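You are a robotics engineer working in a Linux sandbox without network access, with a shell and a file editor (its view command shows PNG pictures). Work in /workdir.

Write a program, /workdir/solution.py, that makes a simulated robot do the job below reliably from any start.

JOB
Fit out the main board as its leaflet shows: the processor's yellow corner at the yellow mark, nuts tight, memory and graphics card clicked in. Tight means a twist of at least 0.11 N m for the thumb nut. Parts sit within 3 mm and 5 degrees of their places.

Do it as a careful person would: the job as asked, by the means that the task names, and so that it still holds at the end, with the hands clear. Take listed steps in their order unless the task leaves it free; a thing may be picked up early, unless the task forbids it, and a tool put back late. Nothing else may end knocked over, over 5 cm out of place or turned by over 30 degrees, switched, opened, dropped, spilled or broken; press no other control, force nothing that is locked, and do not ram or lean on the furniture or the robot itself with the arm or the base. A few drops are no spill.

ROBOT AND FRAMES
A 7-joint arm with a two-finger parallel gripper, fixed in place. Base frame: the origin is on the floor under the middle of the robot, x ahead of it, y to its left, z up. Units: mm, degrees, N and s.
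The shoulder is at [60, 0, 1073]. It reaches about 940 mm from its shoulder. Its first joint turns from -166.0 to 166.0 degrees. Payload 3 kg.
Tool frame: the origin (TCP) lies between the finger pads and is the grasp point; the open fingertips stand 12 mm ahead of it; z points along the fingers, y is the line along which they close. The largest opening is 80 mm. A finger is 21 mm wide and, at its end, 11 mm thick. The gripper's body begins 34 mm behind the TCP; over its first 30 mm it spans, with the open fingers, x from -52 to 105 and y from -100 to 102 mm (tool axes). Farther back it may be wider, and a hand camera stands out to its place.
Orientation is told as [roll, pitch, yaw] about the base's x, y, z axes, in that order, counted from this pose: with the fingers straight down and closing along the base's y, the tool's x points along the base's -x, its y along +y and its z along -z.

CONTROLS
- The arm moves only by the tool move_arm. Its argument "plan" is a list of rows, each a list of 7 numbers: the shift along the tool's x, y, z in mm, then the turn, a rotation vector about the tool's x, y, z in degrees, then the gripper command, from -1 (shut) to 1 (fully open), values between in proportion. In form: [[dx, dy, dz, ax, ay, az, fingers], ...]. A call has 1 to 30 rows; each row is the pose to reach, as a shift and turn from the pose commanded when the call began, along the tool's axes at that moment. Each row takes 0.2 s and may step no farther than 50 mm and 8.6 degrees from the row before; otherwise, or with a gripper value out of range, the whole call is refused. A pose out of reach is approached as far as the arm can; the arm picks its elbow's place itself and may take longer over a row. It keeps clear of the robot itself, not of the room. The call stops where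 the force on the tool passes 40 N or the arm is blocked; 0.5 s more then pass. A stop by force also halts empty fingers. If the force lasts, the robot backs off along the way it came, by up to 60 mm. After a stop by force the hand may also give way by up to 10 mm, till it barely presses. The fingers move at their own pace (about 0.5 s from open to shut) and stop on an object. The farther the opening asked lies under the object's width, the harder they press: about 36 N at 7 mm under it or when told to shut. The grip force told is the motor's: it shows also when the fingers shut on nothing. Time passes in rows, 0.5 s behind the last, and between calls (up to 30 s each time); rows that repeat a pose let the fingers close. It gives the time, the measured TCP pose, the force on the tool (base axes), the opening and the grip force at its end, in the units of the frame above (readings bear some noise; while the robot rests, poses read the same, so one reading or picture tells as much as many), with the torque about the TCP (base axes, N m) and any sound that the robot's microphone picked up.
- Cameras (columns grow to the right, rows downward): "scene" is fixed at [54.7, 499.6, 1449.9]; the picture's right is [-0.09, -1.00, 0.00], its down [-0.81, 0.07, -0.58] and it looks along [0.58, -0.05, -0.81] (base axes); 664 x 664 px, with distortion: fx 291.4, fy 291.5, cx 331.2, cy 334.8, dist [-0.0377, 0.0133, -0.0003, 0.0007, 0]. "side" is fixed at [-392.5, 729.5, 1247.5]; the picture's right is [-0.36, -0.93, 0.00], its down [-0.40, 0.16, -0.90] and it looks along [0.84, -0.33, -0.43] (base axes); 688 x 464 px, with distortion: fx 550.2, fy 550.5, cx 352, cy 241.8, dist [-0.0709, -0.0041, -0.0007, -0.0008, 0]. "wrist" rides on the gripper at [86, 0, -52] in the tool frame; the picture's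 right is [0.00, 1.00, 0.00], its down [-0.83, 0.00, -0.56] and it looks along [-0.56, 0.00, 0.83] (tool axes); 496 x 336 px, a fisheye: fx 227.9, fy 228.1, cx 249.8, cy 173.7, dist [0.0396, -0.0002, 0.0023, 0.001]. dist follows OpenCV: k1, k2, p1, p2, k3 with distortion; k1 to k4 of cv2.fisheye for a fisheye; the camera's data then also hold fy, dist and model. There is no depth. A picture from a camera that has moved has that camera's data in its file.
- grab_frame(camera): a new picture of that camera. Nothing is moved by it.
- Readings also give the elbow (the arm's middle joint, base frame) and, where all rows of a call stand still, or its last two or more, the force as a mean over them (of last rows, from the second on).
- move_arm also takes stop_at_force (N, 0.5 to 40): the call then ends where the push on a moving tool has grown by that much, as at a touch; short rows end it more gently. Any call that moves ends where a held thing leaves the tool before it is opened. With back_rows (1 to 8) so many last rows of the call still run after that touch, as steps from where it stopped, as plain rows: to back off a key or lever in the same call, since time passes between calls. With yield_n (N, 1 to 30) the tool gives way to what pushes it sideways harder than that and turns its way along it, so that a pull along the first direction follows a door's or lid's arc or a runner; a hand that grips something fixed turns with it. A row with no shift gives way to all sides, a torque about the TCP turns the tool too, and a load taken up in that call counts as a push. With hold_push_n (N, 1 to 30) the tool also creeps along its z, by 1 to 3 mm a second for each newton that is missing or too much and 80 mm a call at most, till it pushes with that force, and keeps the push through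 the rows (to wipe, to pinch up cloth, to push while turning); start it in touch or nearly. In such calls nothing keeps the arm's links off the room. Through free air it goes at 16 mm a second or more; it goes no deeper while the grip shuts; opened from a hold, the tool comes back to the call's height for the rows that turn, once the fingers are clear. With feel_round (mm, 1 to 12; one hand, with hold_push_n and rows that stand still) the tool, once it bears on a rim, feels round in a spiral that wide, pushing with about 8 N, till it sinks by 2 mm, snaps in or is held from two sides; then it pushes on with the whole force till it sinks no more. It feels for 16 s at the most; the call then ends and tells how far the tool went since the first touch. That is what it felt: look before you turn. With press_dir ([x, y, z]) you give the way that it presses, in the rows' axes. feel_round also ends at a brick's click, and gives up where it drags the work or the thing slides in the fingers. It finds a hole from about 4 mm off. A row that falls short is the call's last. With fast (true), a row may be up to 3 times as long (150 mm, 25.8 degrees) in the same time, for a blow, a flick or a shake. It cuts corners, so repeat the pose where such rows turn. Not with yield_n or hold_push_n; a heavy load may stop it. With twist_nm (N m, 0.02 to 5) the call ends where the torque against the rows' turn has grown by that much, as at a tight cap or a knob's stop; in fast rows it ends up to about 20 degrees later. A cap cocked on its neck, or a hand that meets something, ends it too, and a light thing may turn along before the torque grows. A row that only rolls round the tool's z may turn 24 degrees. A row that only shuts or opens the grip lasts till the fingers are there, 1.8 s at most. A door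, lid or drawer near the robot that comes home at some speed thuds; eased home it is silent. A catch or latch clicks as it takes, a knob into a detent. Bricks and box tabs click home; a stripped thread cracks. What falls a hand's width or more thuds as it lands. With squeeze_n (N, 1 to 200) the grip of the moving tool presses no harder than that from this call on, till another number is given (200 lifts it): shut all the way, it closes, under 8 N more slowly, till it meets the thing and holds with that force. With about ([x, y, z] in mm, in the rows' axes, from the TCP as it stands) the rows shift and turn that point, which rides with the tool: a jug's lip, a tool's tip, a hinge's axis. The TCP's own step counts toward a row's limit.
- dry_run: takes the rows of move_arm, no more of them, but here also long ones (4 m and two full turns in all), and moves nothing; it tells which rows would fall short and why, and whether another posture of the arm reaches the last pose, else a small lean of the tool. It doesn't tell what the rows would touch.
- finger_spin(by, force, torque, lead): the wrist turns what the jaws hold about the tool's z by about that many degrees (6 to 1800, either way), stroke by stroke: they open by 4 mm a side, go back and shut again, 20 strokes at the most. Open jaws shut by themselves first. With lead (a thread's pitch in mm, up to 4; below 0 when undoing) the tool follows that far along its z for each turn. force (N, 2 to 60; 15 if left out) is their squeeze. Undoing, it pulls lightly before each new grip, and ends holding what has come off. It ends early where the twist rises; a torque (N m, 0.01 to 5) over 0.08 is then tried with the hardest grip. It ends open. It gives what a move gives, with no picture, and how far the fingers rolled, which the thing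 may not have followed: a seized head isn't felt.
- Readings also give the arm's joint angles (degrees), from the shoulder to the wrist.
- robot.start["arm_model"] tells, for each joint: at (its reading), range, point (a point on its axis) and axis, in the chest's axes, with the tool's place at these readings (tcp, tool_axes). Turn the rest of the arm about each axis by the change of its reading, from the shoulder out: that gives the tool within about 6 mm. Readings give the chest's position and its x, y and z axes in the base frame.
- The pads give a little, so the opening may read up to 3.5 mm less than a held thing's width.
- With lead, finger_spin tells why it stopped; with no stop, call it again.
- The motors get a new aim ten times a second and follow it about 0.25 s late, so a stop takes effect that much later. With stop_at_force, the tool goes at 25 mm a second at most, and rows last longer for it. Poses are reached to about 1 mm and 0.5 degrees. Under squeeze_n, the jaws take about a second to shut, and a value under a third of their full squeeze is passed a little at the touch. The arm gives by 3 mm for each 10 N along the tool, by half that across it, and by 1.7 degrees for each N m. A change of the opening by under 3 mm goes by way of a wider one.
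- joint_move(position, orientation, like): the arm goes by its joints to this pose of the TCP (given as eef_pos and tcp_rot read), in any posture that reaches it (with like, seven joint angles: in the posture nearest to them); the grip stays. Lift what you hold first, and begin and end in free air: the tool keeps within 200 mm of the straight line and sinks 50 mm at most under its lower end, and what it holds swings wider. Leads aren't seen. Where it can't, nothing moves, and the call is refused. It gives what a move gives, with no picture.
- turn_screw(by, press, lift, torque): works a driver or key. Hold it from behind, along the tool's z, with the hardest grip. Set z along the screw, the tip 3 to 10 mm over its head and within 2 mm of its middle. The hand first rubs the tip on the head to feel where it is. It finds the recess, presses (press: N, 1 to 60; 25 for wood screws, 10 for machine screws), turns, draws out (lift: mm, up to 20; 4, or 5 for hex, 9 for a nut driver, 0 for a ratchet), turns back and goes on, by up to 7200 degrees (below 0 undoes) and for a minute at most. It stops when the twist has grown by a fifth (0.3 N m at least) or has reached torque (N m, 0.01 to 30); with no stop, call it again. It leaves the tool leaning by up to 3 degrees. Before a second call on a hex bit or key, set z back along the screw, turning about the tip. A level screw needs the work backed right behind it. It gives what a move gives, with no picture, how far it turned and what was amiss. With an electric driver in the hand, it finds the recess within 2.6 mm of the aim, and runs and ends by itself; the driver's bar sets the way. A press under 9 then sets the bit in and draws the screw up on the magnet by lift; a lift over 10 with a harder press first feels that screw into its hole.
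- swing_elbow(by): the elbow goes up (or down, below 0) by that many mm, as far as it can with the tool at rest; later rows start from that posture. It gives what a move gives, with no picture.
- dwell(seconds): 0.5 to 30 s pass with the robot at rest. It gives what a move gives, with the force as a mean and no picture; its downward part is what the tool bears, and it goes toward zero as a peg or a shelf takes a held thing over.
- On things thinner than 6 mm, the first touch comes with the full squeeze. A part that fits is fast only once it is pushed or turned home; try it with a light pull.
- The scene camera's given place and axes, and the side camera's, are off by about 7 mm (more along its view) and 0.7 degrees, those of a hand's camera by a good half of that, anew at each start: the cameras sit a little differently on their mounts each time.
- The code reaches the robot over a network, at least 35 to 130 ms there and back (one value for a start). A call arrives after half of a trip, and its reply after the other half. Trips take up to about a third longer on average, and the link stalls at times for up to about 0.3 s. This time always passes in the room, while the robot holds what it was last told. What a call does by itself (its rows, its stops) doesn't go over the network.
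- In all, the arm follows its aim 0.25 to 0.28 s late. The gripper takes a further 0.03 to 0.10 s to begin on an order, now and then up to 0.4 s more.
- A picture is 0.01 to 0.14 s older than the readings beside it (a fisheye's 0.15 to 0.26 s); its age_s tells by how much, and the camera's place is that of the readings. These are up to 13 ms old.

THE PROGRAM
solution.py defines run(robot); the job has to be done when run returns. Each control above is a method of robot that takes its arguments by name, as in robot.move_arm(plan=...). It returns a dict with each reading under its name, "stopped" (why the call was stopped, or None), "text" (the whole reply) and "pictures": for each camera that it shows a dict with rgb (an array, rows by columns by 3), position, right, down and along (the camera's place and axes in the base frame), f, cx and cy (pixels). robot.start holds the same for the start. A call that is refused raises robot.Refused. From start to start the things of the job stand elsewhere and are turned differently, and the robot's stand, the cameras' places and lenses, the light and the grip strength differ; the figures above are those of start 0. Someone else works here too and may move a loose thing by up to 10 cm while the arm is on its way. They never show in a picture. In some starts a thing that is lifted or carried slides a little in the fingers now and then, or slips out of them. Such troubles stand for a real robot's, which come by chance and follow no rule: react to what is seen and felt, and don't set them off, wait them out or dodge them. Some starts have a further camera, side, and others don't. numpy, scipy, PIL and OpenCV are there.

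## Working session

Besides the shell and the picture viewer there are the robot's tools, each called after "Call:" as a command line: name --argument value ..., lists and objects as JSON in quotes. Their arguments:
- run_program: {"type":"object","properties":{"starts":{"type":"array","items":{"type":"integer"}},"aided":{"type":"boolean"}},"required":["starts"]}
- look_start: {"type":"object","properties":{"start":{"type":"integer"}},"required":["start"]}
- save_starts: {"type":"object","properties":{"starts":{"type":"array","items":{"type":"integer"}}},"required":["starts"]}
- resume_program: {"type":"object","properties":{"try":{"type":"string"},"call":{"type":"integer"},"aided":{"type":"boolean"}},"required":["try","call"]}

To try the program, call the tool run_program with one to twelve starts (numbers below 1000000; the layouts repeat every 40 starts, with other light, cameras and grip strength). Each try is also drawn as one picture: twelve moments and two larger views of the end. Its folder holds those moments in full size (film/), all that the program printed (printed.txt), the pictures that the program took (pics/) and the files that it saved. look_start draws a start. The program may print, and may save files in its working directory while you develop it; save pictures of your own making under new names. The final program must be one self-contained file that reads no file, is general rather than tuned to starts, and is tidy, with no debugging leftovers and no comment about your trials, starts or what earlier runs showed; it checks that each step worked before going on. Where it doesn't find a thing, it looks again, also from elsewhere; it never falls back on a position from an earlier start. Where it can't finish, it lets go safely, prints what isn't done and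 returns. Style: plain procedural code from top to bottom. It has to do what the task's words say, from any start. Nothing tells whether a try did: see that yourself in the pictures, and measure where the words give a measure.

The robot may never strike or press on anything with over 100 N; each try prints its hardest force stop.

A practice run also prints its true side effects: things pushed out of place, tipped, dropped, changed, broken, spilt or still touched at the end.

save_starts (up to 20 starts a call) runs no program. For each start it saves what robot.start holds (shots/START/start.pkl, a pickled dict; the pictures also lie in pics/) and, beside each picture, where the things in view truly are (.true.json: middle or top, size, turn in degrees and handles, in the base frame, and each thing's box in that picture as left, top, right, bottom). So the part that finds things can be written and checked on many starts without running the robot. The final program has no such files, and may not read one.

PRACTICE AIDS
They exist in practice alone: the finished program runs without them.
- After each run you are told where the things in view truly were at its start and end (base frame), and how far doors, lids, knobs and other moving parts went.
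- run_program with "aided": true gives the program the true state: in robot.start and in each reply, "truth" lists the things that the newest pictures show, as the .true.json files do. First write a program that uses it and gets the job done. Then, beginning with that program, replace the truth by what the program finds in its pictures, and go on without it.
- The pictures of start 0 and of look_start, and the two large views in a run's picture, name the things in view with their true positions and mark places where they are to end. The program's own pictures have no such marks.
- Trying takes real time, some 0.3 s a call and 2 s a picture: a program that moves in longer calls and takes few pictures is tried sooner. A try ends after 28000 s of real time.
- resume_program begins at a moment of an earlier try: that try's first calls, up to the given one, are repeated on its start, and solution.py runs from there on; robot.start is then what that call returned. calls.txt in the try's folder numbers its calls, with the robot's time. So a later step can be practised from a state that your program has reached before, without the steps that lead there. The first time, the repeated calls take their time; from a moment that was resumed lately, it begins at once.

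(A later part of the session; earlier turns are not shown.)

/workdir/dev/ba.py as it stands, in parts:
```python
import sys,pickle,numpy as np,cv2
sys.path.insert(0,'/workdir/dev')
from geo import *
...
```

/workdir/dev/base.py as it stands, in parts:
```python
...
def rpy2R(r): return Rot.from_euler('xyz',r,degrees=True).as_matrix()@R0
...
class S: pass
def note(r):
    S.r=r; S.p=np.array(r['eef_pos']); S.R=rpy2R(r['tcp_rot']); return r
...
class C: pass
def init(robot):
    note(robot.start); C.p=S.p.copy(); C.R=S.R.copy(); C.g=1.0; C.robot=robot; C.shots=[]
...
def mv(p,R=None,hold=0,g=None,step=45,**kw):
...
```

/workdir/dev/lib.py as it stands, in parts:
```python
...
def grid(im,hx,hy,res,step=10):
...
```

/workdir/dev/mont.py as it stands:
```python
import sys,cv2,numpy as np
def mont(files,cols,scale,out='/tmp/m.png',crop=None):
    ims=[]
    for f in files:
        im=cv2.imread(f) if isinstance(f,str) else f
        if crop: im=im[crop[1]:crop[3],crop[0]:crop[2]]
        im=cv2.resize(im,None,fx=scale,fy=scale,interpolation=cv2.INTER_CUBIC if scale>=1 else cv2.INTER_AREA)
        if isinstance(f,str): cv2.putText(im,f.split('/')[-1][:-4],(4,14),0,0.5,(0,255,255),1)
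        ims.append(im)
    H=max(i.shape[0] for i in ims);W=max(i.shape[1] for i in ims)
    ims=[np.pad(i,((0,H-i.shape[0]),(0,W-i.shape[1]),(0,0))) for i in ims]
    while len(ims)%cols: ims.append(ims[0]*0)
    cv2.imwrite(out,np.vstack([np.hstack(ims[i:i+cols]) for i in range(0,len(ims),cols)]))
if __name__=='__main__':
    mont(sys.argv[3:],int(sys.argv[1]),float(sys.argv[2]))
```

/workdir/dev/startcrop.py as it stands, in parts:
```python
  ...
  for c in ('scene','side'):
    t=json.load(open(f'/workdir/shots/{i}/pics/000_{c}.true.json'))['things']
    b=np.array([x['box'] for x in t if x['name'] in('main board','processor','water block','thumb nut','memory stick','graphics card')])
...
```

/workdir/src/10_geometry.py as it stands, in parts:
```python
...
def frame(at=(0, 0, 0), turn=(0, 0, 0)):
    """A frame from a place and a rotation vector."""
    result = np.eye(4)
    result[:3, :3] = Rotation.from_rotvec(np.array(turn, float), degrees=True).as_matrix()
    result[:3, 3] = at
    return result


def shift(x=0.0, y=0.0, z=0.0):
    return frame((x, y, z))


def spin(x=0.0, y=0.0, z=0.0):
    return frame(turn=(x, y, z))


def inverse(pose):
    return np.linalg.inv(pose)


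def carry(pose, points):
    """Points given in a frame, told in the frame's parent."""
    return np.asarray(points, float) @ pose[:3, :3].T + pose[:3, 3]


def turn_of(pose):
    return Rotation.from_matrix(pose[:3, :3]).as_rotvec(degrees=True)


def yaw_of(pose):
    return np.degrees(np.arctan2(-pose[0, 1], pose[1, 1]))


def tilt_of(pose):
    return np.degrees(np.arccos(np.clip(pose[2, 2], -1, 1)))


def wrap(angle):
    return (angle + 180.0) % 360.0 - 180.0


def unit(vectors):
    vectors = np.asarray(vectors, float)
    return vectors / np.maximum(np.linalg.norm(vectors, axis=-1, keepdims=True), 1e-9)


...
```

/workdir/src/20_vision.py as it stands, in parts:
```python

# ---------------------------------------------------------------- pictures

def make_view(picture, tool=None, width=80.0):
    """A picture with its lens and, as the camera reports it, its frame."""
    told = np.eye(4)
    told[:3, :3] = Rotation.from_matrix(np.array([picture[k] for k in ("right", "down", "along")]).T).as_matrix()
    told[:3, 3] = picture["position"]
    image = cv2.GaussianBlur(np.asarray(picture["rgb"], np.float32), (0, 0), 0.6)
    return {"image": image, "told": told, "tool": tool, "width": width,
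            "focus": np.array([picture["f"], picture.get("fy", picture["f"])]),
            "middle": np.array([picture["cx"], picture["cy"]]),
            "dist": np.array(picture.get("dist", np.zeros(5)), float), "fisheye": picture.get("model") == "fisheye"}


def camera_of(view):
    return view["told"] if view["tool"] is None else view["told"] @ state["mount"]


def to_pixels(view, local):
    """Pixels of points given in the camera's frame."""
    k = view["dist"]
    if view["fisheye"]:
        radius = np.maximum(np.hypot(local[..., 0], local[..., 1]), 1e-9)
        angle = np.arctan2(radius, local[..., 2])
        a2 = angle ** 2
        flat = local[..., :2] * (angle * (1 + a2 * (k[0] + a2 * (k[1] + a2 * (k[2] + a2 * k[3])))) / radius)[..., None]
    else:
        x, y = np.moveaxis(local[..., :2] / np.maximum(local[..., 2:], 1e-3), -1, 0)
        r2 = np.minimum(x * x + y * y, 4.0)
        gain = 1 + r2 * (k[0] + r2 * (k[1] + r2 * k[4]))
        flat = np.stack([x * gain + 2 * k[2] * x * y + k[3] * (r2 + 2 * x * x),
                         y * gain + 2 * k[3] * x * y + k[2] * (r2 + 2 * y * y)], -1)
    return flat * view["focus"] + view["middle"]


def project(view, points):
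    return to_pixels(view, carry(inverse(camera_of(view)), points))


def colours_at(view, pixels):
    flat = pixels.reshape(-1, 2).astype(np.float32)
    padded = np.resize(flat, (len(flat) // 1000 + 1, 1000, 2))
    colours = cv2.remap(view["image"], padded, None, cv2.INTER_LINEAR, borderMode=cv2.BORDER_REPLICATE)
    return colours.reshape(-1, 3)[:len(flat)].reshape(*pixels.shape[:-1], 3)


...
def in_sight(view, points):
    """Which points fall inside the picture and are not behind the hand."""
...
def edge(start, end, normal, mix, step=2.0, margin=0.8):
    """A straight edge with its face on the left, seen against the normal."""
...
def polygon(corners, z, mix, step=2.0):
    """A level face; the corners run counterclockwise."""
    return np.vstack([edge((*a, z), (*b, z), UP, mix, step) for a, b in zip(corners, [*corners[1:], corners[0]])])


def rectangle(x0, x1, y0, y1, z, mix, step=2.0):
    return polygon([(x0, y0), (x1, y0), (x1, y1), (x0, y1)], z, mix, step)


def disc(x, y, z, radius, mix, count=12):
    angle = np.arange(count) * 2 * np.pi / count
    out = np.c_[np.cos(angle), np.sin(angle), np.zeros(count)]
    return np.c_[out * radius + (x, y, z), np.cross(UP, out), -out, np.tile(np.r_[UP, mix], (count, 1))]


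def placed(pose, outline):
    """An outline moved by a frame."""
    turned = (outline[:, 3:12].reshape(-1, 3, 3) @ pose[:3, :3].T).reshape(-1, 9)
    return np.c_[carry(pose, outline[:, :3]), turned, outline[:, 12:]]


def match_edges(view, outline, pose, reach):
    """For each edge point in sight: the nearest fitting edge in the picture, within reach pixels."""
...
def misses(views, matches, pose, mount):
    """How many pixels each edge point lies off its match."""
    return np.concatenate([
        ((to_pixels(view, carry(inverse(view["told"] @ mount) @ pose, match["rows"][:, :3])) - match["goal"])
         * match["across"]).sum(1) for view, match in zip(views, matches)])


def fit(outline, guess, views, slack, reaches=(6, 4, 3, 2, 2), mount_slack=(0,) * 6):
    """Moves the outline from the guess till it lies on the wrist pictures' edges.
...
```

```bash
cd /workdir
cat dev/base.py > solution.py; cat >> solution.py <<'E'
def run(robot):
    init(robot); rng=np.random.default_rng(0)
    def rows(L,**kw):
        note(robot.move_arm(plan=[[*map(float,q),0,0,0,1] for q in L],**kw)); C.p=C.p+C.R@np.array(L[-1],float)
    def e(): return (S.p-C.p).round(1).tolist(), round(float(np.linalg.norm(Rot.from_matrix(S.R@C.R.T).as_rotvec(degrees=True))),2)
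    for mode in range(4):
        print('mode',mode)
        for k in range(6):
            P=np.array([537,375,860])+rng.uniform(-70,70,3)*[1,1,0]; R=rpy2R([0,0,rng.uniform(-40,140)])
            mv(P,R); o=[e()]
            for j in range(3):
                if mode==0: rows([[0,0,0.2*(i%2==0)] for i in range(6)])
                if mode==1: rows([[0,0,0.5*(i+1)] for i in range(6)])
                if mode==2: rows([[0,0,10]],stop_at_force=3)
                if mode==3:
                    d=C.R.T@(C.p-S.p); c=C.p.copy() if j==0 else c; d=C.R.T@(c-S.p); rows([d*0.7]); o.append((S.p-c).round(1).tolist()); continue
                o.append(e())
            print(*o)
E
```

```text
(no output)
```

Call:
run_program --starts '[0]'

```text
start 0: the program ran to its end; ended at 143 s after 96 calls; force stops 0; side effects: none; picture: runs/009_start0/film.png
truly, at the start (base frame, mm): main board middle [537.0, 375.0, 765.0], turned 55.0 degrees; processor middle [334.0, 490.0, 760.0], turned -45.0 degrees; water block middle [438.0, 598.0, 766.0], turned 124.0 degrees; thumb nut middle [249.0, 601.0, 762.0], turned -124.0 degrees; thumb nut middle [129.0, 627.0, 753.0], turned -144.0 degrees; thumb nut middle [226.0, 521.0, 753.0], turned -116.0 degrees; thumb nut middle [247.0, 476.0, 753.0], turned -78.0 degrees; memory stick middle [304.0, 684.0, 769.0], turned -45.0 degrees; memory stick middle [339.0, 648.0, 769.0], turned -45.0 degrees; graphics card middle [459.0, 701.0, 805.0], turned -45.0 degrees; keycap middle [662.0, 163.0, 746.0], turned -50.0 degrees; keycap middle [701.0, 202.0, 746.0], turned -39.0 degrees; keycap middle [699.0, 126.0, 746.0], turned -42.0 degrees; keycap middle [740.0, 240.0, 746.0], turned -50.0 degrees; keycap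 middle [738.0, 165.0, 746.0], turned -45.0 degrees
truly, at the end (base frame, mm): main board middle [537.0, 375.0, 765.0], turned 55.0 degrees; processor middle [334.0, 490.0, 760.0], turned -45.0 degrees; water block middle [438.0, 598.0, 766.0], turned 124.0 degrees; thumb nut middle [249.0, 601.0, 762.0], turned -124.0 degrees; thumb nut middle [129.0, 627.0, 753.0], turned -144.0 degrees; thumb nut middle [226.0, 521.0, 753.0], turned -116.0 degrees; thumb nut middle [247.0, 476.0, 753.0], turned -78.0 degrees; memory stick middle [304.0, 684.0, 769.0], turned -45.0 degrees; memory stick middle [339.0, 648.0, 769.0], turned -45.0 degrees; graphics card middle [459.0, 701.0, 805.0], turned -45.0 degrees; parts holder middle [377.0, 617.0, 759.0], turned -45.0 degrees; keycap middle [701.0, 202.0, 746.0], turned -39.0 degrees; keycap middle [662.0, 163.0, 746.0], turned -50.0 degrees; keycap middle [740.0, 240.0, 746.0], turned -50.0 degrees; keycap middle [779.0, 279.0, 746.0], turned -39.0 degrees; leaflet middle [730.0, 700.0, 873.0], turned -39.0 degrees
mode 0
([0.6, -1.4, -2.1], 0.32) ([-0.6, -0.2, 0.3], 0.1) ([0.3, -0.1, 0.0], 0.1) ([0.3, 0.0, 0.0], 0.14)
([-0.3, -0.7, 0.7], 0.17) ([-0.1, 0.3, -0.2], 0.15) ([-0.4, -0.7, -0.3], 0.15) ([-0.3, 0.3, -0.2], 0.15)
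([0.2, 0.3, -0.2], 0.22) ([0.2, 0.2, -0.2], 0.15) ([0.2, 0.2, -0.2], 0.15) ([-0.0, -0.7, 0.0], 0.15)
([-1.2, 0.9, -0.2], 0.41) ([0.2, -0.2, 0.0], 0.22) ([0.2, -0.3, 0.0], 0.22) ([0.2, -0.3, 0.0], 0.22)
([0.1, -0.3, 0.3], 0.42) ([0.4, 0.9, -0.4], 0.25) ([-0.2, -0.5, -0.1], 0.18) ([-0.2, -0.5, -0.1], 0.18)
([-1.0, 0.7, 1.1], 0.25) ([-0.8, -0.2, 0.0], 0.15) ([0.3, -0.4, -0.3], 0.18) ([0.2, -0.4, -0.1], 0.18)
mode 1
([-0.3, -0.6, -0.6], 0.29) ([-0.1, -0.4, 0.5], 0.23) ([-0.3, -0.1, 0.2], 0.23) ([-0.1, -0.3, -0.2], 0.23)
([0.5, 0.1, 0.2], 0.34) ([-0.7, -0.3, -0.4], 0.18) ([-0.5, -0.3, -0.6], 0.18) ([0.5, -0.1, 0.5], 0.18)
([-1.4, 1.9, 2.2], 0.36) ([-0.4, 0.1, 0.2], 0.33) ([-0.7, -0.2, 0.1], 0.33) ([-0.4, 0.1, 0.0], 0.33)
([0.2, 0.3, 0.3], 0.22) ([-0.4, 0.2, -0.5], 0.1) ([-0.2, -0.1, -0.4], 0.1) ([0.7, -0.3, -0.2], 0.1)
([-0.2, -1.2, 0.8], 0.28) ([-0.6, 0.0, 0.2], 0.2) ([-1.1, -0.1, -0.3], 0.2) ([-0.0, 0.0, 0.5], 0.2)
([-0.2, -0.1, 1.1], 0.31) ([0.1, 0.6, 0.5], 0.24) ([-0.2, 0.2, -0.3], 0.24) ([-0.5, 0.5, -0.5], 0.24)
mode 2
([-0.3, -0.4, 0.3], 0.33) ([-1.2, -0.3, -0.6], 0.38) ([-0.1, -0.8, 0.1], 0.3) ([0.4, -0.5, -0.1], 0.34)
([-0.5, -0.8, -1.4], 0.23) ([0.2, 0.0, -0.6], 0.23) ([0.1, -0.3, -1.0], 0.23) ([0.1, -0.1, -1.3], 0.23)
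([-1.9, 0.3, 2.0], 0.16) ([-0.7, -0.4, 2.0], 0.16) ([-1.5, -0.3, 1.4], 0.23) ([-1.4, 0.1, 1.5], 0.16)
([-0.0, 0.7, 0.0], 0.2) ([0.4, 0.2, 0.3], 0.19) ([0.1, 0.3, 0.2], 0.19) ([-0.2, 0.4, 0.5], 0.19)
([-0.6, 0.3, 0.4], 0.31) ([-0.6, 0.4, 0.0], 0.28) ([-0.8, 0.0, -0.8], 0.22) ([-0.8, 0.4, -0.2], 0.28)
([-1.2, -0.2, -0.5], 0.29) ([-0.8, 0.1, -0.4], 0.17) ([-0.5, -0.1, -0.8], 0.24) ([-0.4, -0.3, 0.2], 0.24)
mode 3
([-0.1, -0.7, -0.5], 0.33) [-0.1, 0.4, 0.8] [-0.2, 0.6, -0.5] [-0.3, -0.5, -0.2]
([0.2, -0.1, 0.6], 0.29) [0.4, -0.5, 0.4] [-0.7, -0.3, -0.4] [-0.8, 0.8, -0.6]
([0.6, -0.4, -0.3], 0.2) [0.4, -0.2, -0.5] [-0.9, 1.1, 0.9] [0.0, -0.2, -0.5]
([0.3, -1.5, -0.9], 0.19) [0.1, -0.3, 0.4] [0.1, 0.5, 0.3] [0.2, 0.4, 0.3]
([-1.2, -0.1, -0.5], 0.22) [0.1, -0.1, -0.7] [0.0, -0.2, 0.5] [0.0, -0.2, 0.4]
([0.3, 0.3, 0.9], 0.1) [0.0, 0.2, 0.6] [-0.3, 0.2, -0.2] [-0.3, 0.1, -0.2]
```

```bash
cd /workdir; python3 - <<'E'
import re
s=open('src/20_vision.py').read()
a=s.index('def make_view'); b=s.index('def to_pixels')
s=s[:a]+'''def make_view(picture, tool=None, width=80.0):
    """A picture with its lens and its frame; a wrist picture also keeps the tool's frame and the opening."""
    told = np.eye(4)
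    told[:3, :3] = Rotation.from_matrix(np.array([picture[k] for k in ("right", "down", "along")]).T).as_matrix()
    told[:3, 3] = picture["position"]
    image = cv2.GaussianBlur(np.asarray(picture["rgb"], np.float32), (0, 0), 0.6)
    return {"image": image, "told": told, "tool": tool, "width": width,
            "focus": np.array([picture["f"], picture.get("fy", picture["f"])]),
            "middle": np.array([picture["cx"], picture["cy"]]),
            "dist": np.array(picture.get("dist", np.zeros(5)), float), "fisheye": picture.get("model") == "fisheye"}


def camera_of(view):
    return view["told"] if view["tool"] is None else view["tool"] @ state["mount"]


'''+s[b:]
s=s.replace('inverse(view["told"] @ mount)','inverse(view["tool"] @ mount)')
s+='''

def search(outline, poses, view, probe, keep=5):
    """The poses at which the outline best parts inside from outside, probe mm either way of its edges."""
    eye = carry(inverse(poses[len(poses) // 2]), camera_of(view)[:3, 3])
    rows = outline(eye) if callable(outline) else outline
    rows = rows[np.linspace(0, len(rows) - 1, min(len(rows), 110)).astype(int)]
    probes = np.stack([rows[:, :3] + probe * rows[:, 6:9], rows[:, :3] - probe * rows[:, 6:9]]).reshape(-1, 3)
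    probes = np.c_[probes, np.ones(len(probes))].astype(np.float32)
    to_camera = (inverse(camera_of(view)) @ poses)[:, :3].astype(np.float32)
    merits = []
    for chunk in np.array_split(to_camera, len(poses) // 2000 + 1):
        colours = colours_at(view, to_pixels(view, probes @ chunk.transpose(0, 2, 1)))
        inside, outside = colours[:, :len(rows)], colours[:, len(rows):]
        contrast = ((inside - outside) * rows[:, 12:15]).sum(2) / ((inside + outside).mean(2) / 2 + 30)
        merits.append(np.clip(contrast / 0.2, -0.5, 1).mean(1))
    chosen = []
    for index in np.argsort(-np.concatenate(merits))[:300]:
        if len(chosen) < keep and all(np.greater(gap(poses[index], other), (2.5 * probe, 12)).any() for other in chosen):
            chosen.append(poses[index])
    return chosen


def level_poses(middle, span, step, yaws, base=np.eye(4)):
    """Frames on a level grid round a place, at each of the yaws."""
    offsets = np.arange(-span, span + 0.01, step)
    places = np.array([(middle[0] + x, middle[1] + y, middle[2]) for x in offsets for y in offsets])
    poses = np.tile(np.array([spin(z=yaw) @ base for yaw in yaws]), (len(places), 1, 1))
    poses[:, :3, 3] += np.repeat(places, len(yaws), axis=0)
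    return poses


def best_fit(outline, guesses, views, slack, reaches=(6, 4, 3, 2, 2)):
    return max((fit(outline, guess, views, slack, reaches) for guess in guesses), key=lambda found: found[1])


def plan_picture(view, middle, span, step):
    """The level plane round a place as the view shows it: the grid's points and their colours, black if unseen."""
    offsets = np.arange(-span, span + 0.01, step)
    points = np.stack([*np.meshgrid(offsets, offsets, indexing="ij"), np.zeros((len(offsets),) * 2)], -1) + middle
    return points, colours_at(view, project(view, points)) * in_sight(view, points)[..., None]


def tint(colours, mix):
    """How strongly the colours hold a mix, whatever their brightness."""
    return colours @ np.array(mix, np.float32) / (colours.mean(-1) + 15)


def patches(view, middle, span, mix, least, size, count=3):
    """Middles of the patches, about size mm wide, whose tint passes the least; the fullest first."""
    step = max(size / 24, span / 250)
    points, colours = plan_picture(view, middle, span, step)
    mask = (tint(colours, mix) > least).astype(np.float32)
    fill = cv2.GaussianBlur(mask, (0, 0), size / step / 3, borderType=cv2.BORDER_CONSTANT)
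    found = []
    while len(found) < count and fill.max() > 0.15:
        found.append(points[np.unravel_index(fill.argmax(), fill.shape)])
        fill[np.linalg.norm(points - found[-1], axis=-1) < size] = 0
    return found
'''
open('src/20_vision.py','w').write(s)
E
cat > src/30_models.py <<'E'


# ---------------------------------------------------------------- the things' shapes (mm)

BRIGHT, DARK = (0.4, 0.3, 0.3), (-0.4, -0.3, -0.3)
NOT_GREEN, GREEN = (1, 0, 0), (-0.7, 1, -0.3)
YELLOW, RED, BLUE, PINK = (0.6, 0.4, -1), (1, -0.7, -0.3), (-1, 0.3, 0.7), (0.9, -1.5, 0.6)

TABLE_Z = 740.0

# Main board: origin in the middle of its green face, x toward the port block, y toward the graphics slot.
BOARD_HEIGHT = 27.0
SOCKET = shift(0, -24, 3.1)
STUDS = [(-39, -63), (39, 15), (39, -63), (-39, 15)]
SLOTS_X = (-69, 69)


def board_outline():
    guide = np.vstack([edge((23.75, 12, 6), (23.75, 23.75, 6), UP, NOT_GREEN),
                       edge((23.75, 23.75, 6), (12, 23.75, 6), UP, NOT_GREEN),
                       edge((20.1, 20.1, 6), (20.1, 12, 6), UP, BRIGHT),
                       edge((12, 20.1, 6), (20.1, 20.1, 6), UP, BRIGHT)])
    return np.vstack([
        polygon([(-34.8, -48.6), (-24.5, -58.9), (-24.5, -48.6)], 0.5, YELLOW),
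        disc(0, 36, 4, 10, NOT_GREEN, 24),
        rectangle(-37.3, 61.4, 61.3, 70.7, 10.45, NOT_GREEN, 4),
        rectangle(-50.2, 50.2, -89.4, -86.6, 11.1, BRIGHT, 8),
        *[placed(shift(0, -24) @ spin(z=yaw), guide) for yaw in (0, 90, 180, 270)],
        *[disc(x, -80.9, 5.65, 2.9, BRIGHT, 6) for x in range(-27, 28, 9)],
        *[disc(x, y, 10.85, 5.6, NOT_GREEN) for x, y in STUDS],
        *[disc(x, y, 1.6, 2.7, YELLOW, 6) for x in (-96, 96) for y in (-96, 96)],
        *[rectangle(x - 4.6, x + 4.6, -97.1, -87.5, 12.9, RED) for x in SLOTS_X],
        *[rectangle(x - 4.6, x + 4.6, 39.5, 49.2, 13.2, NOT_GREEN) for x in SLOTS_X]])


BOARD = board_outline()
E
cat > src/40_motion.py <<'E'


# ---------------------------------------------------------------- moving the arm

SHOULDER = np.array([60.0, 0.0, 1073.0])
STRETCH = 700.0  # farthest place of the wrist from the shoulder that is used
TRAVEL_Z = 930.0

state = {}


class Trouble(Exception):
    """A step did not work."""


def note(reply):
    """Keeps a reply's readings."""
    pose = np.eye(4)
    pose[:3, :3] = Rotation.from_euler("xyz", reply["tcp_rot"], degrees=True).as_matrix() @ DOWNWARD[:3, :3]
    pose[:3, 3] = reply["eef_pos"]
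    state.update(reply=reply, tool=pose, width=reply["width"])
    return reply


def begin(robot):
    note(robot.start)
    told = make_view(robot.start["pictures"]["wrist"])["told"]
    state.update(robot=robot, aim=state["tool"], fingers=state["width"] / 40 - 1, mount=inverse(state["tool"]) @ told)


def send(poses, **options):
    """One call of move_arm through these poses. Tells whether it ran to its end."""
    steps = [inverse(state["aim"]) @ pose for pose in poses]
    plan = [[*map(float, step[:3, 3]), *map(float, turn_of(step)), float(state["fingers"])] for step in steps]
    reply = note(state["robot"].move_arm(plan=plan, **options))
    ended = reply["stopped"] is None and "out of reach" not in reply["text"]
    state["aim"] = poses[-1] if ended else state["tool"]
    return ended


def bearing(place):
    """The direction from the shoulder to a place."""
    return np.degrees(np.arctan2(place[1] - SHOULDER[1], place[0] - SHOULDER[0]))


def wrist_roll(pose):
    """The last joint's angle at a pose, about; of the two ways round, the one nearer the joint's middle."""
    return wrap(bearing(pose[:3, 3]) - yaw_of(pose) + 45) - 45


def overreach(pose):
    """By how much a tool pose lies beyond the arm's stretch; below 0 within it."""
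    flange = carry(pose, (0, 0, -207)) - SHOULDER
    along = flange @ pose[:3, 2]
    return np.hypot(along, np.linalg.norm(flange - along * pose[:3, 2]) - 88) - STRETCH


def move(goal, step=45.0, rest=0, **options):
    """Takes the tool straight to a pose, rolling the way that the wrist allows. Tells whether it got there."""
    start = state["aim"]
    roll = wrap(yaw_of(goal) - yaw_of(start))
    expected = state["reply"]["joint angles"][6] + wrap(bearing(goal[:3, 3]) - bearing(start[:3, 3])) - roll
    if abs(roll) > 25:
        roll += 360 * round((expected - wrist_roll(goal)) / 360)
    lean = turn_of(inverse(spin(z=roll) @ start) @ goal)
    way = goal[:3, 3] - start[:3, 3]
    count = max(1, int(np.ceil(max(np.linalg.norm(way) / step, (abs(roll) + np.linalg.norm(lean)) / 8.3))))
    poses = []
    for share in np.arange(1, count + 1) / count:
        poses.append(spin(z=roll * share) @ start @ frame(turn=lean * share))
        poses[-1][:3, 3] = start[:3, 3] + way * share
    poses += [goal] * rest
    return all(send(poses[first:first + 20], **options) for first in range(0, len(poses), 20))


def go(goal, **options):
    """A move through free air."""
    if not move(goal, **options):
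        raise Trouble("the arm was stopped on its way")


def raised(pose, height):
    return shift(z=height) @ pose


def at_height(pose, z):
    return raised(pose, z - pose[2, 3])


def travel(goal, height=TRAVEL_Z, **options):
    """Up, across above everything on the table, and down to the goal."""
    here = state["aim"]
    if here[2, 3] < height - 1:
        go(at_height(here, height))
    if goal[2, 3] < height - 1:
        go(at_height(goal, height))
    go(goal, **options)


def settle(goal, within=0.4):
    """Brings the tool exactly to a nearby pose: small strokes work the joints' friction off."""
    if gap(state["aim"], goal)[0] > 40 or gap(state["aim"], goal)[1] > 8:
        go(goal)
    for _ in range(4):
        if not send([raised(goal, 0.2 * (row % 2)) for row in range(7)]):
            raise Trouble("the arm was stopped on its way")
        error = state["tool"][:3, 3] - goal[:3, 3]
        turn_error = turn_of(inverse(goal) @ state["tool"])
        if np.linalg.norm(error[:2]) < within and np.linalg.norm(turn_error) < 0.4:
            return
        state["aim"] = shift(*(0.6 * error)) @ state["aim"] @ frame(turn=0.6 * turn_error)


def set_fingers(opening, **options):
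    """Opens or shuts the fingers to so many mm."""
    state["fingers"] = float(np.clip(opening / 40 - 1, -1, 1))
    send([state["aim"]] * 2, **options)


def snap():
    """A wrist picture; the tool must have come to rest."""
    picture = state["robot"].grab_frame(camera="wrist")["pictures"]["wrist"]
    return make_view(picture, state["tool"], state["width"])


def viewpoint(target, distance, yaw, dip):
    """The tool pose at which the camera looks at a target along a yaw, dip degrees below level."""
    camera_dip = np.degrees(np.arcsin(state["mount"][2, 2]))
    pose = spin(z=yaw) @ spin(y=dip - camera_dip) @ DOWNWARD
    pose[:3, 3] = np.array(target) - carry(pose @ state["mount"], (0, 0, distance))
    return pose


def within_reach(pose):
    """The pose, drawn level toward the shoulder as far as the arm's stretch asks."""
    while overreach(pose) > 0:
        pose = shift(*(5 * unit((SHOULDER - pose[:3, 3]) * (1, 1, 0)))) @ pose
    return pose


def look(target, distance, yaw, dip, lowest=TRAVEL_Z - 40):
    """Goes to a viewpoint, no lower than the lowest, and takes a picture."""
    pose = viewpoint(target, distance, yaw, dip)
    pose = within_reach(at_height(pose, max(pose[2, 3], lowest)))
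    travel(pose, max(min(pose[2, 3], state["aim"][2, 3]), TRAVEL_Z - 40), rest=2)
    return snap()
E
cat > src/50_find.py <<'E'


# ---------------------------------------------------------------- finding the things

def rough_places(mix, least, size, z):
    """Where a large coloured thing may lie: first by the fixed camera, then by sweeping the wrist camera."""
    middle = np.array([SHOULDER[0] + 300, 0, z])
    scene = make_view(state["robot"].grab_frame(camera="scene")["pictures"]["scene"])
    near = [place for place in patches(scene, middle, 950, mix, least, size)
            if 250 < np.linalg.norm((place - SHOULDER)[:2]) < 950]
    yield from near[:2]
    for yaw in (45, 0, 90, -45):
        spot = carry(shift(*SHOULDER[:2]) @ spin(z=yaw), (620, 0, z))
        yield from patches(look(spot, 400, yaw, 75), spot, 350, mix, least, size, 1)


def spot_board(view, near):
    guesses = [guess for place in patches(view, near, 230, GREEN, 0.15, 170, 1)
               for guess in search(BOARD, level_poses(place, 28, 4, range(0, 360, 3)), view, 2.5)]
    return best_fit(BOARD, guesses, [view], (8, 8, 8, 0, 0, 5)) if guesses else (None, 0.0)


def find_board():
    """Finds the main board from above."""
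    for place in rough_places(GREEN, 0.15, 170, TABLE_Z + BOARD_HEIGHT):
        for yaw in (0, 40):
            view = look(place, 290, bearing(place) + yaw, 80)
            pose, share = spot_board(view, place)
            if share > 0.4:
                return pose, view
    raise Trouble("the main board was not found")


def calibrate():
    """Finds the board and, by seeing it from all sides, the camera's true place on the hand."""
    board, view = find_board()
    views, middle = [view], board[:3, 3]
    for yaw, distance, dip in ((-75, 200, 58), (0, 230, 42), (75, 200, 62), (150, 200, 70)):
        views.append(look(middle, distance, bearing(middle) + yaw, dip))
        alone, share = best_fit(BOARD, search(BOARD, level_poses(middle, 16, 2, [yaw_of(board)]), views[-1], 2, 3),
                                views[-1:], (8, 8, 8, 0, 0, 2))
        if share < 0.35:
            raise Trouble("the main board has moved")
        views[-1]["board"] = alone
    return board, views
E
cat > dev/cal.py <<'E'
import sys,pickle,time; sys.path.insert(0,'/workdir/dev')
import glob
for f in sorted(glob.glob('/workdir/src/*.py')): exec(open(f).read())
def tool(s):
    T=np.eye(4);T[:3,:3]=s['R'];T[:3,3]=s['p'];return T
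sh=pickle.load(open('/workdir/runs/006_start38/shots.pkl','rb'))
views=[make_view(s['pic'],tool(s),s['w']) for s in sh]
M0=inverse(views[0]['tool'])@views[0]['told']; state['mount']=M0
for v in views[::5]:
    t=time.time(); B,sc=spot_board(v,np.array([470,350,767.])); print(B[:3,3].round(1),yaw_of(B).round(2),round(sc,2),time.time()-t)
B0=B
B,sc=fit(BOARD,B,views,(8,8,8,0,0,2),(10,8,6,4,3,2,2),mount_slack=(5,5,5,1,1,1)); print(sc,B[:3,3],state['mount'][:3,3]); MM=state['mount']
for sub in ((10,1,14,22,26),(10,6,14,21,28),(15,7,19,21,25),(5,2,9,16,20),(10,1,21),(10,4,24,25)):
    state['mount']=M0
    vs=[views[i] for i in sub]
    b,_=spot_board(vs[0],B[:3,3])
    b,sc=fit(BOARD,b,vs,(8,8,8,0,0,2),(12,9,6,4,3,2,2),mount_slack=(5,5,5,1,1,1))
    print(sub,round(sc,2),(b-B)[:3,3].round(2),(state['mount']-MM)[:3,3].round(2),turn_of(state['mount']@inverse(MM)).round(2))
# scene picture seeds
import json
for i in range(40):
    s=pickle.load(open(f'/workdir/shots/{i}/start.pkl','rb')); v=make_view(s['pictures']['scene'])
    th=[t for c in('scene','side','wrist') for t in json.load(open(f'/workdir/shots/{i}/pics/000_{c}.true.json'))['things']]
    Bt=[t for t in th if t['name']=='main board'][0]['centre']; P=[t for t in th if t['name']=='processor'][0]
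    Mt=carry(shift(*P['centre'])@spin(z=P['yaw']),(-59,120,0))
    mid=np.array([360,0,767.])
    f=lambda L,T:[int(np.linalg.norm((p-T)[:2])) for p in L]
    print(i,f(patches(v,mid,950,GREEN,.15,170),Bt),f(patches(v,mid-[0,0,18],950,PINK,.2,240),Mt),end=' | ')
E
python3 dev/cal.py
```

```text
[455.2 368.3 772.8] -127.33 0.86 1.429086685180664
[455.3 366.6 772.6] -127.44 0.84 1.8248727321624756
[456.1 365.1 772.5] -127.36 0.88 1.6745779514312744
[478.3 394.8 772.5] -121.15 0.18 1.796602487564087
[459.2 366.4 772.6] -127.44 0.88 1.690208911895752
[459.5 368.2 772.8] -127.42 0.87 1.294452428817749
0.8110534541418775 [457.31768302 367.37389651 766.99077375] [ 81.18032021  -0.55832161 -48.74741923]
(10, 1, 14, 22, 26) 0.82 [ 0.04 -0.01  0.27] [ 0.13 -0.02 -0.1 ] [-0.01 -0.08  0.02]
(10, 6, 14, 21, 28) 0.84 [0.02 0.07 0.33] [-0.01 -0.01 -0.22] [ 0.02 -0.05 -0.05]
(15, 7, 19, 21, 25) 0.24 [16.41 21.11  0.16] [-0.24  0.75 -0.32] [-0.09  0.06  0.42]
(5, 2, 9, 16, 20) 0.82 [ 0.   -0.01 -0.44] [ 0.08 -0.21  0.34] [ 0.02 -0.02 -0.09]
(10, 1, 21) 0.85 [0.11 0.05 0.8 ] [ 0.05  0.24 -0.81] [ 0.14 -0.02 -0.05]
(10, 4, 24, 25) 0.79 [-0.12 -0.    0.24] [ 0.38  0.21 -0.09] [ 0.   -0.13  0.07]
0 [15, 545] [27] | 1 [15, 516] [93, 147] | 2 [27, 567, 378] [38, 1079] | 3 [10, 486, 298] [42] | 4 [26, 165] [43, 1051] | 5 [11] [16] | 6 [16, 186] [14] | 7 [15, 497] [15] | 8 [43, 520, 286] [60] | 9 [10] [41] | 10 [24, 417, 155] [43] | 11 [19, 558, 259] [34] | 12 [24, 555, 314] [34] | 13 [34, 353] [13] | 14 [8, 502] [36] | 15 [22, 333] [32] | 16 [44] [13, 1072] | 17 [5] [39, 1101] | 18 [14, 457, 362] [52] | 19 [15] [19] | 20 [22, 389] [21] | 21 [16, 579] [24] | 22 [16] [24, 1112] | 23 [10, 528, 179] [29] | 24 [0] [23, 1111] | 25 [21] [35, 207] | 26 [7] [44] | 27 [5, 647, 381] [45] | 28 [47, 354] [61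, 229] | 29 [16] [32] | 30 [5, 345, 175] [62, 178] | 31 [1] [35] | 32 [31] [51] | 33 [1, 559, 172] [27] | 34 [18, 386] [41] | 35 [10, 176] [32] | 36 [13] [21, 1149] | 37 [34, 555, 148] [27] | 38 [8, 623, 376] [20, 220] | 39 [7, 513, 258] [37] | 
```

```bash
cd /workdir; python3 - <<'E'
s=open('src/50_find.py').read()
a=s.index('def spot_board')
s=s[:a]+'''def spot_board(view, near):
    """The board's pose in one picture, and the share of its outline that shows there."""
    found = None, 0.0
    for place in patches(view, near, 230, GREEN, 0.15, 170, 1):
        for span, step in ((24, 4), (65, 5)):
            if found[1] < 0.5:
                guesses = search(BOARD, level_poses(place, span, step, range(0, 360, 3)), view, 2.5)
                found = best_fit(BOARD, guesses, [view], (8, 8, 8, 0, 0, 5))
    return found


def find_board():
    """Finds the main board from above."""
    for place in rough_places(GREEN, 0.15, 170, TABLE_Z + BOARD_HEIGHT):
        for yaw in (0, 40):
            view = look(place, 290, bearing(place) + yaw, 80)
            pose, share = spot_board(view, place)
            if share > 0.4:
                return pose, view
    raise Trouble("the main board was not found")


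def calibrate():
    """Finds the board and, by seeing it from all sides, the camera's true place on the hand."""
    told = state["mount"]
    for _ in range(3):
        board, view = find_board()
        views = [view] + [look(board[:3, 3], distance, bearing(board[:3, 3]) + yaw, dip)
                          for yaw, distance, dip in ((-70, 200, 58), (0, 220, 40), (75, 200, 62), (150, 200, 72))]
        board, _ = fit(BOARD, board, views, (8, 8, 8, 0, 0, 2), (14, 11, 8, 6, 4, 3, 2, 2), (5, 5, 5, 1, 1, 1))
        if min(fit(BOARD, board, [view], (0.2, 0.2, 0.2, 0, 0, 0), (2,))[1] for view in views) > 0.45:
            state["board"] = board
            return
        state["mount"] = told
    raise Trouble("the camera could not be calibrated on the main board")
'''
open('src/50_find.py','w').write(s)
E
cat > dev/tail_common.py <<'E'


# ======== development hooks
import pickle, time, traceback
LOG = {"views": []}
_snap = snap
def snap():
    v = _snap()
    import inspect
    v["tag"] = "/".join(f.function for f in inspect.stack()[1:4][::-1]); v["n"] = len(LOG["views"]); v["time"] = state["reply"]["time"]
    LOG["views"].append(dict(v, image=v["image"].astype(np.float16), mount=state["mount"], board=state.get("board")))
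    return v
def dump():
    LOG["state"] = {k: v for k, v in state.items() if k not in ("robot", "reply")}
    pickle.dump(LOG, open("log.pkl", "wb"))
def P(T):
    return "(%.1f %.1f %.1f | yaw %.1f tilt %.1f)" % (*T[:3, 3], yaw_of(T), tilt_of(T))
def brief(t=""):
    r = state["reply"]
    skip = ('stopped','text','time','eef_pos','tcp_rot','contact_force','mean force','moment','width','gripper_force','joint angles','elbow','chest position','chest axes','pictures','truth',"joints allow a turn about the tool's z of",'arm_model')
    print(t, "t", r["time"], r["eef_pos"], r["tcp_rot"], "F", r.get("mean force", r["contact_force"]), "M", r["moment"], "w", r["width"], r["gripper_force"], "|", (r["stopped"] or "")[:110], {k: str(v)[:200] for k, v in r.items() if k not in skip} or "")
def truth(name):
    out = {}
    for cam in ("scene", "side"):
        for t in state["robot"].grab_frame(camera=cam)["truth"]:
            if t["name"] == name: out[tuple(t["centre"])] = shift(*t["centre"]) @ spin(z=t["yaw"])
    return list(out.values())
E
cat > build.sh <<'E'
#!/bin/bash
# build.sh [tail files...]
cd /workdir; cat src/*.py "$@" > solution.py; python3 -m py_compile solution.py
E
chmod +x build.sh
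cat > dev/t_views.py <<'E'
def run(robot):
    begin(robot)
    T={n:truth(n) for n in("processor","water block","thumb nut","memory stick","graphics card")}
    calibrate(); print(P(state["board"]),state["mount"][:3,3]); LOG["T"]=T
    def L(name,t,d,yaw,dip,low):
        look(t,d,yaw,dip,low); LOG["views"][-1]["tag"]=name
    G=T["graphics card"][0]; a=yaw_of(G)+90
    Pp=T["processor"][0]
    for yaw in(-60,0,70): L("mat",carry(Pp,(-59,90,-11)),300,a+yaw,75,900)
    for yaw in(-90,-30,30,90): L("cpu",Pp[:3,3],120,a+yaw,52,800)
    for yaw in(-80,0,80): L("nut",T["thumb nut"][0][:3,3],110,a+yaw,42,800)
    W=T["water block"][0]
    L("block",W[:3,3],135,a,55,835); L("block",W[:3,3],135,a,40,835)
    for yaw in(-80,-40,40,80,140): L("block",W[:3,3],165,a+yaw,62,880)
    M=(T["memory stick"][0][:3,3]+T["memory stick"][1][:3,3])/2
    L("mem",M,135,a,55,835); L("mem",M,150,a,35,835)
    for yaw in(-90,-45,45,90,170): L("mem",M,175,a+yaw,48,878)
    for yaw,x,y,z,dip in((0,0,0,0,35),(0,60,0,-20,35),(0,-60,0,-20,35),(50,50,0,0,35),(-50,-50,0,0,35),(90,60,0,20,40),(-90,-60,0,20,40),(0,0,0,56,65),(90,0,0,56,65),(-90,0,0,56,65),(140,0,0,30,55)):
        L("card",carry(G,(x,y,z)),170,a+yaw,dip,885)
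    dump()
E
./build.sh dev/tail_common.py dev/t_views.py
```

```text
(no output)
```

Call:
run_program --starts '[33]' --aided true

```text
start 33: the program ran to its end; ended at 193 s after 144 calls; force stops 0; side effects: none; picture: runs/010_start33/film.png
truly, at the start (base frame, mm): main board middle [563.0, 262.0, 765.0], turned 1.0 degrees; processor middle [308.0, 386.0, 760.0], turned -47.0 degrees; water block middle [385.0, 479.0, 767.0], turned -47.0 degrees; thumb nut middle [203.0, 462.0, 762.0], turned 62.0 degrees; thumb nut middle [182.0, 575.0, 753.0], turned 45.0 degrees; thumb nut middle [234.0, 433.0, 762.0], turned 48.0 degrees; thumb nut middle [257.0, 459.0, 762.0], turned 51.0 degrees; memory stick middle [283.0, 580.0, 769.0], turned -47.0 degrees; memory stick middle [317.0, 544.0, 769.0], turned -47.0 degrees; graphics card middle [439.0, 593.0, 805.0], turned -47.0 degrees; keycap middle [626.0, 57.0, 746.0], turned -50.0 degrees; keycap middle [665.0, 95.0, 746.0], turned -39.0 degrees; keycap middle [663.0, 20.0, 746.0], turned -42.0 degrees; keycap middle [702.0, 59.0, 746.0], turned -45.0 degrees; keycap middle [704.0, 134.0, 746.0], turned -50.0 degrees; keycap middle [741.0, 98.0, 746.0], turned -42.0 degrees
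truly, at the end (base frame, mm): main board middle [563.0, 262.0, 765.0], turned 1.0 degrees; processor middle [308.0, 386.0, 760.0], turned -47.0 degrees; water block middle [385.0, 479.0, 767.0], turned -47.0 degrees; thumb nut middle [203.0, 462.0, 762.0], turned 62.0 degrees; thumb nut middle [182.0, 575.0, 753.0], turned 45.0 degrees; thumb nut middle [234.0, 433.0, 762.0], turned 48.0 degrees; thumb nut middle [257.0, 459.0, 762.0], turned 51.0 degrees; memory stick middle [283.0, 580.0, 769.0], turned -47.0 degrees; memory stick middle [317.0, 544.0, 769.0], turned -47.0 degrees; graphics card middle [439.0, 593.0, 805.0], turned -47.0 degrees; parts holder middle [354.0, 512.0, 759.0], turned -47.0 degrees; leaflet middle [666.0, 627.0, 873.0], turned -44.0 degrees; glue stick middle [396.0, 771.0, 788.0], turned -45.0 degrees; cotton bud pot middle [453.0, 849.0, 787.0], turned -45.0 degrees; lid middle [527.0, 930.0, 893.0], turned -45.0 degrees; penetrating oil can middle [527.0, 930.0, 821.0], turned -45.0 degrees
(562.8 262.1 767.6 | yaw 0.8 tilt 0.0) [ 79.99429466  -0.72904816 -43.04251772]
```

```bash
cd /workdir
cat > dev/env.py <<'E'
import sys,pickle,time,glob,warnings; sys.path.insert(0,'/workdir/dev'); warnings.simplefilter('ignore')
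for f in sorted(glob.glob('/workdir/src/*.py')): exec(compile(open(f).read(),f,'exec'))
from mont import mont
from lib import grid
np.set_printoptions(suppress=True,precision=2,linewidth=200)
def load(run):
    L=pickle.load(open(glob.glob(f'/workdir/runs/{run}*/log.pkl')[0],'rb'))
    for v in L['views']: v['image']=v['image'].astype(np.float32)
    state.update(L['state']); return L,L['views']
def P(T): return "(%.2f %.2f %.2f | yaw %.2f tilt %.2f)" % (*T[:3, 3], yaw_of(T), tilt_of(T))
def gam(im): return (255*(np.clip(im,0,255)/255)**0.75*1.1).clip(0,255).astype(np.uint8)[...,::-1].copy()
def ortho(vs,T,hx,hy,res,step=10):
    X,Y=np.meshgrid(np.arange(-hx,hx+1e-6,res),np.arange(hy,-hy-1e-6,-res))
    Q=carry(T,np.stack([X,Y,0*X],-1))
    A=np.array([np.where(in_sight(v,Q)[...,None],colours_at(v,project(v,Q)),np.nan) for v in vs])
    return grid(gam(np.nan_to_num(np.nanmedian(A,axis=0))),hx,hy,res,step)
def overlay(v,items,scale=3,pad=25,full=False):
    im=cv2.resize(gam(v['image']),None,fx=scale,fy=scale,interpolation=cv2.INTER_CUBIC); allp=[]
    for o,T in items:
        eye=carry(inverse(T),camera_of(v)[:3,3]); r=o(eye) if callable(o) else o
        r=r[(unit(eye-r[:,:3])*r[:,9:12]).sum(1)>.12]; r=r[in_sight(v,carry(T,r[:,:3]))]
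        u=(project(v,carry(T,r[:,:3]))+.5)*scale-.5; allp.append(u)
        for q in u: cv2.circle(im,tuple(int(round(x*8)) for x in q),9,(255,0,255),-1,cv2.LINE_AA,3)
    u=np.vstack(allp) if allp else []
    if len(u) and not full:
        a=np.maximum(u.min(0)-pad*scale,0).astype(int); b=(u.max(0)+pad*scale).astype(int); im=im[a[1]:b[1],a[0]:b[0]]
    return im
def refine(build,par,T,vs,slack,reach=(4,3,2,2,2),fixed=(),pslack=2.0,quiet=False):
    """joint fit of shape parameters (dict) and pose"""
    from scipy.optimize import least_squares
    keys=[k for k in par if k not in fixed]; fr=np.flatnonzero(slack)
    for rr in reach:
        ms=[];eyes=[]
        for v in vs:
            eye=carry(inverse(T),camera_of(v)[:3,3]); o=build(par); o=o(eye) if callable(o) else o
            ms.append(match_edges(v,np.c_[o,np.arange(len(o))],T,rr)); eyes.append(eye)
        w=np.concatenate([m['weight'] for m in ms]); n0=[len(o)]
        def f(x):
            d=np.zeros(6); d[fr]=x[:len(fr)]; p=dict(par); p.update({k:par[k]+x[len(fr)+i] for i,k in enumerate(keys)})
            o=build(p); mm=[dict(m,rows=(o(e) if callable(o) else o)[m['rows'][:,15].astype(int)]) for m,e in zip(ms,eyes)]
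            return misses(vs,mm,T@frame(d[:3],d[3:]),state['mount']),p,T@frame(d[:3],d[3:])
        n=len(fr)+len(keys); r=f(np.zeros(n))[0]
        def col(e):
            try: return (f(e*.002)[0]-r)/.002
            except IndexError: return -(f(-e*.002)[0]-r)/.002
        J=np.array([col(e) for e in np.eye(n)]).T; s=np.zeros(n)
        for sc in rr*np.array([.6,.4,.25,.2,.2]):
            t=w/(1+((r+J@s)/sc)**2)**2; H=J.T@(J*t[:,None])+np.diag(np.r_[1/np.array(slack,float)[fr]**2,np.full(len(keys),pslack**-2)]); s=-np.linalg.solve(H,J.T@(t*r))
        par={**par,**{k:par[k]+s[len(fr)+i] for i,k in enumerate(keys)}}; d=np.zeros(6); d[fr]=s[:len(fr)]; T=T@frame(d[:3],d[3:])
    sd=np.sqrt(np.diag(np.linalg.inv(H)))*.5; e=r+J@s
    if not quiet: print(P(T),'share %.2f'%np.mean(w*np.exp(-.5*(e/.7)**2)),' '.join(f'{k}={par[k]:.2f}({sd[len(fr)+i]:.2f})' for i,k in enumerate(keys)))
    return par,T
E
cat > /tmp/t.py <<'E'
exec(open('/workdir/dev/env.py').read())
L,V=load('010'); T=L['T']; tag=lambda t:[v for v in V if v['tag']==t]
c=ortho(tag('cpu'),raised(T['processor'][0],2),30,30,.1)
b=ortho(tag('block'),raised(T['water block'][0],10),30,30,.1)
b2=ortho(tag('block'),raised(T['water block'][0],-7),54,54,.18)
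n=[cv2.resize(gam(v['image'][125:215,205:295]),(600,600),interpolation=cv2.INTER_CUBIC) for v in tag('nut')[:2]]
w=cv2.resize(gam(tag('block')[1]['image'][70:270,150:350]),(600,600),interpolation=cv2.INTER_CUBIC)
mont([c,b,b2]+n+[w],3,1)
E
python3 /tmp/t.py
```

```text
(no output)
```

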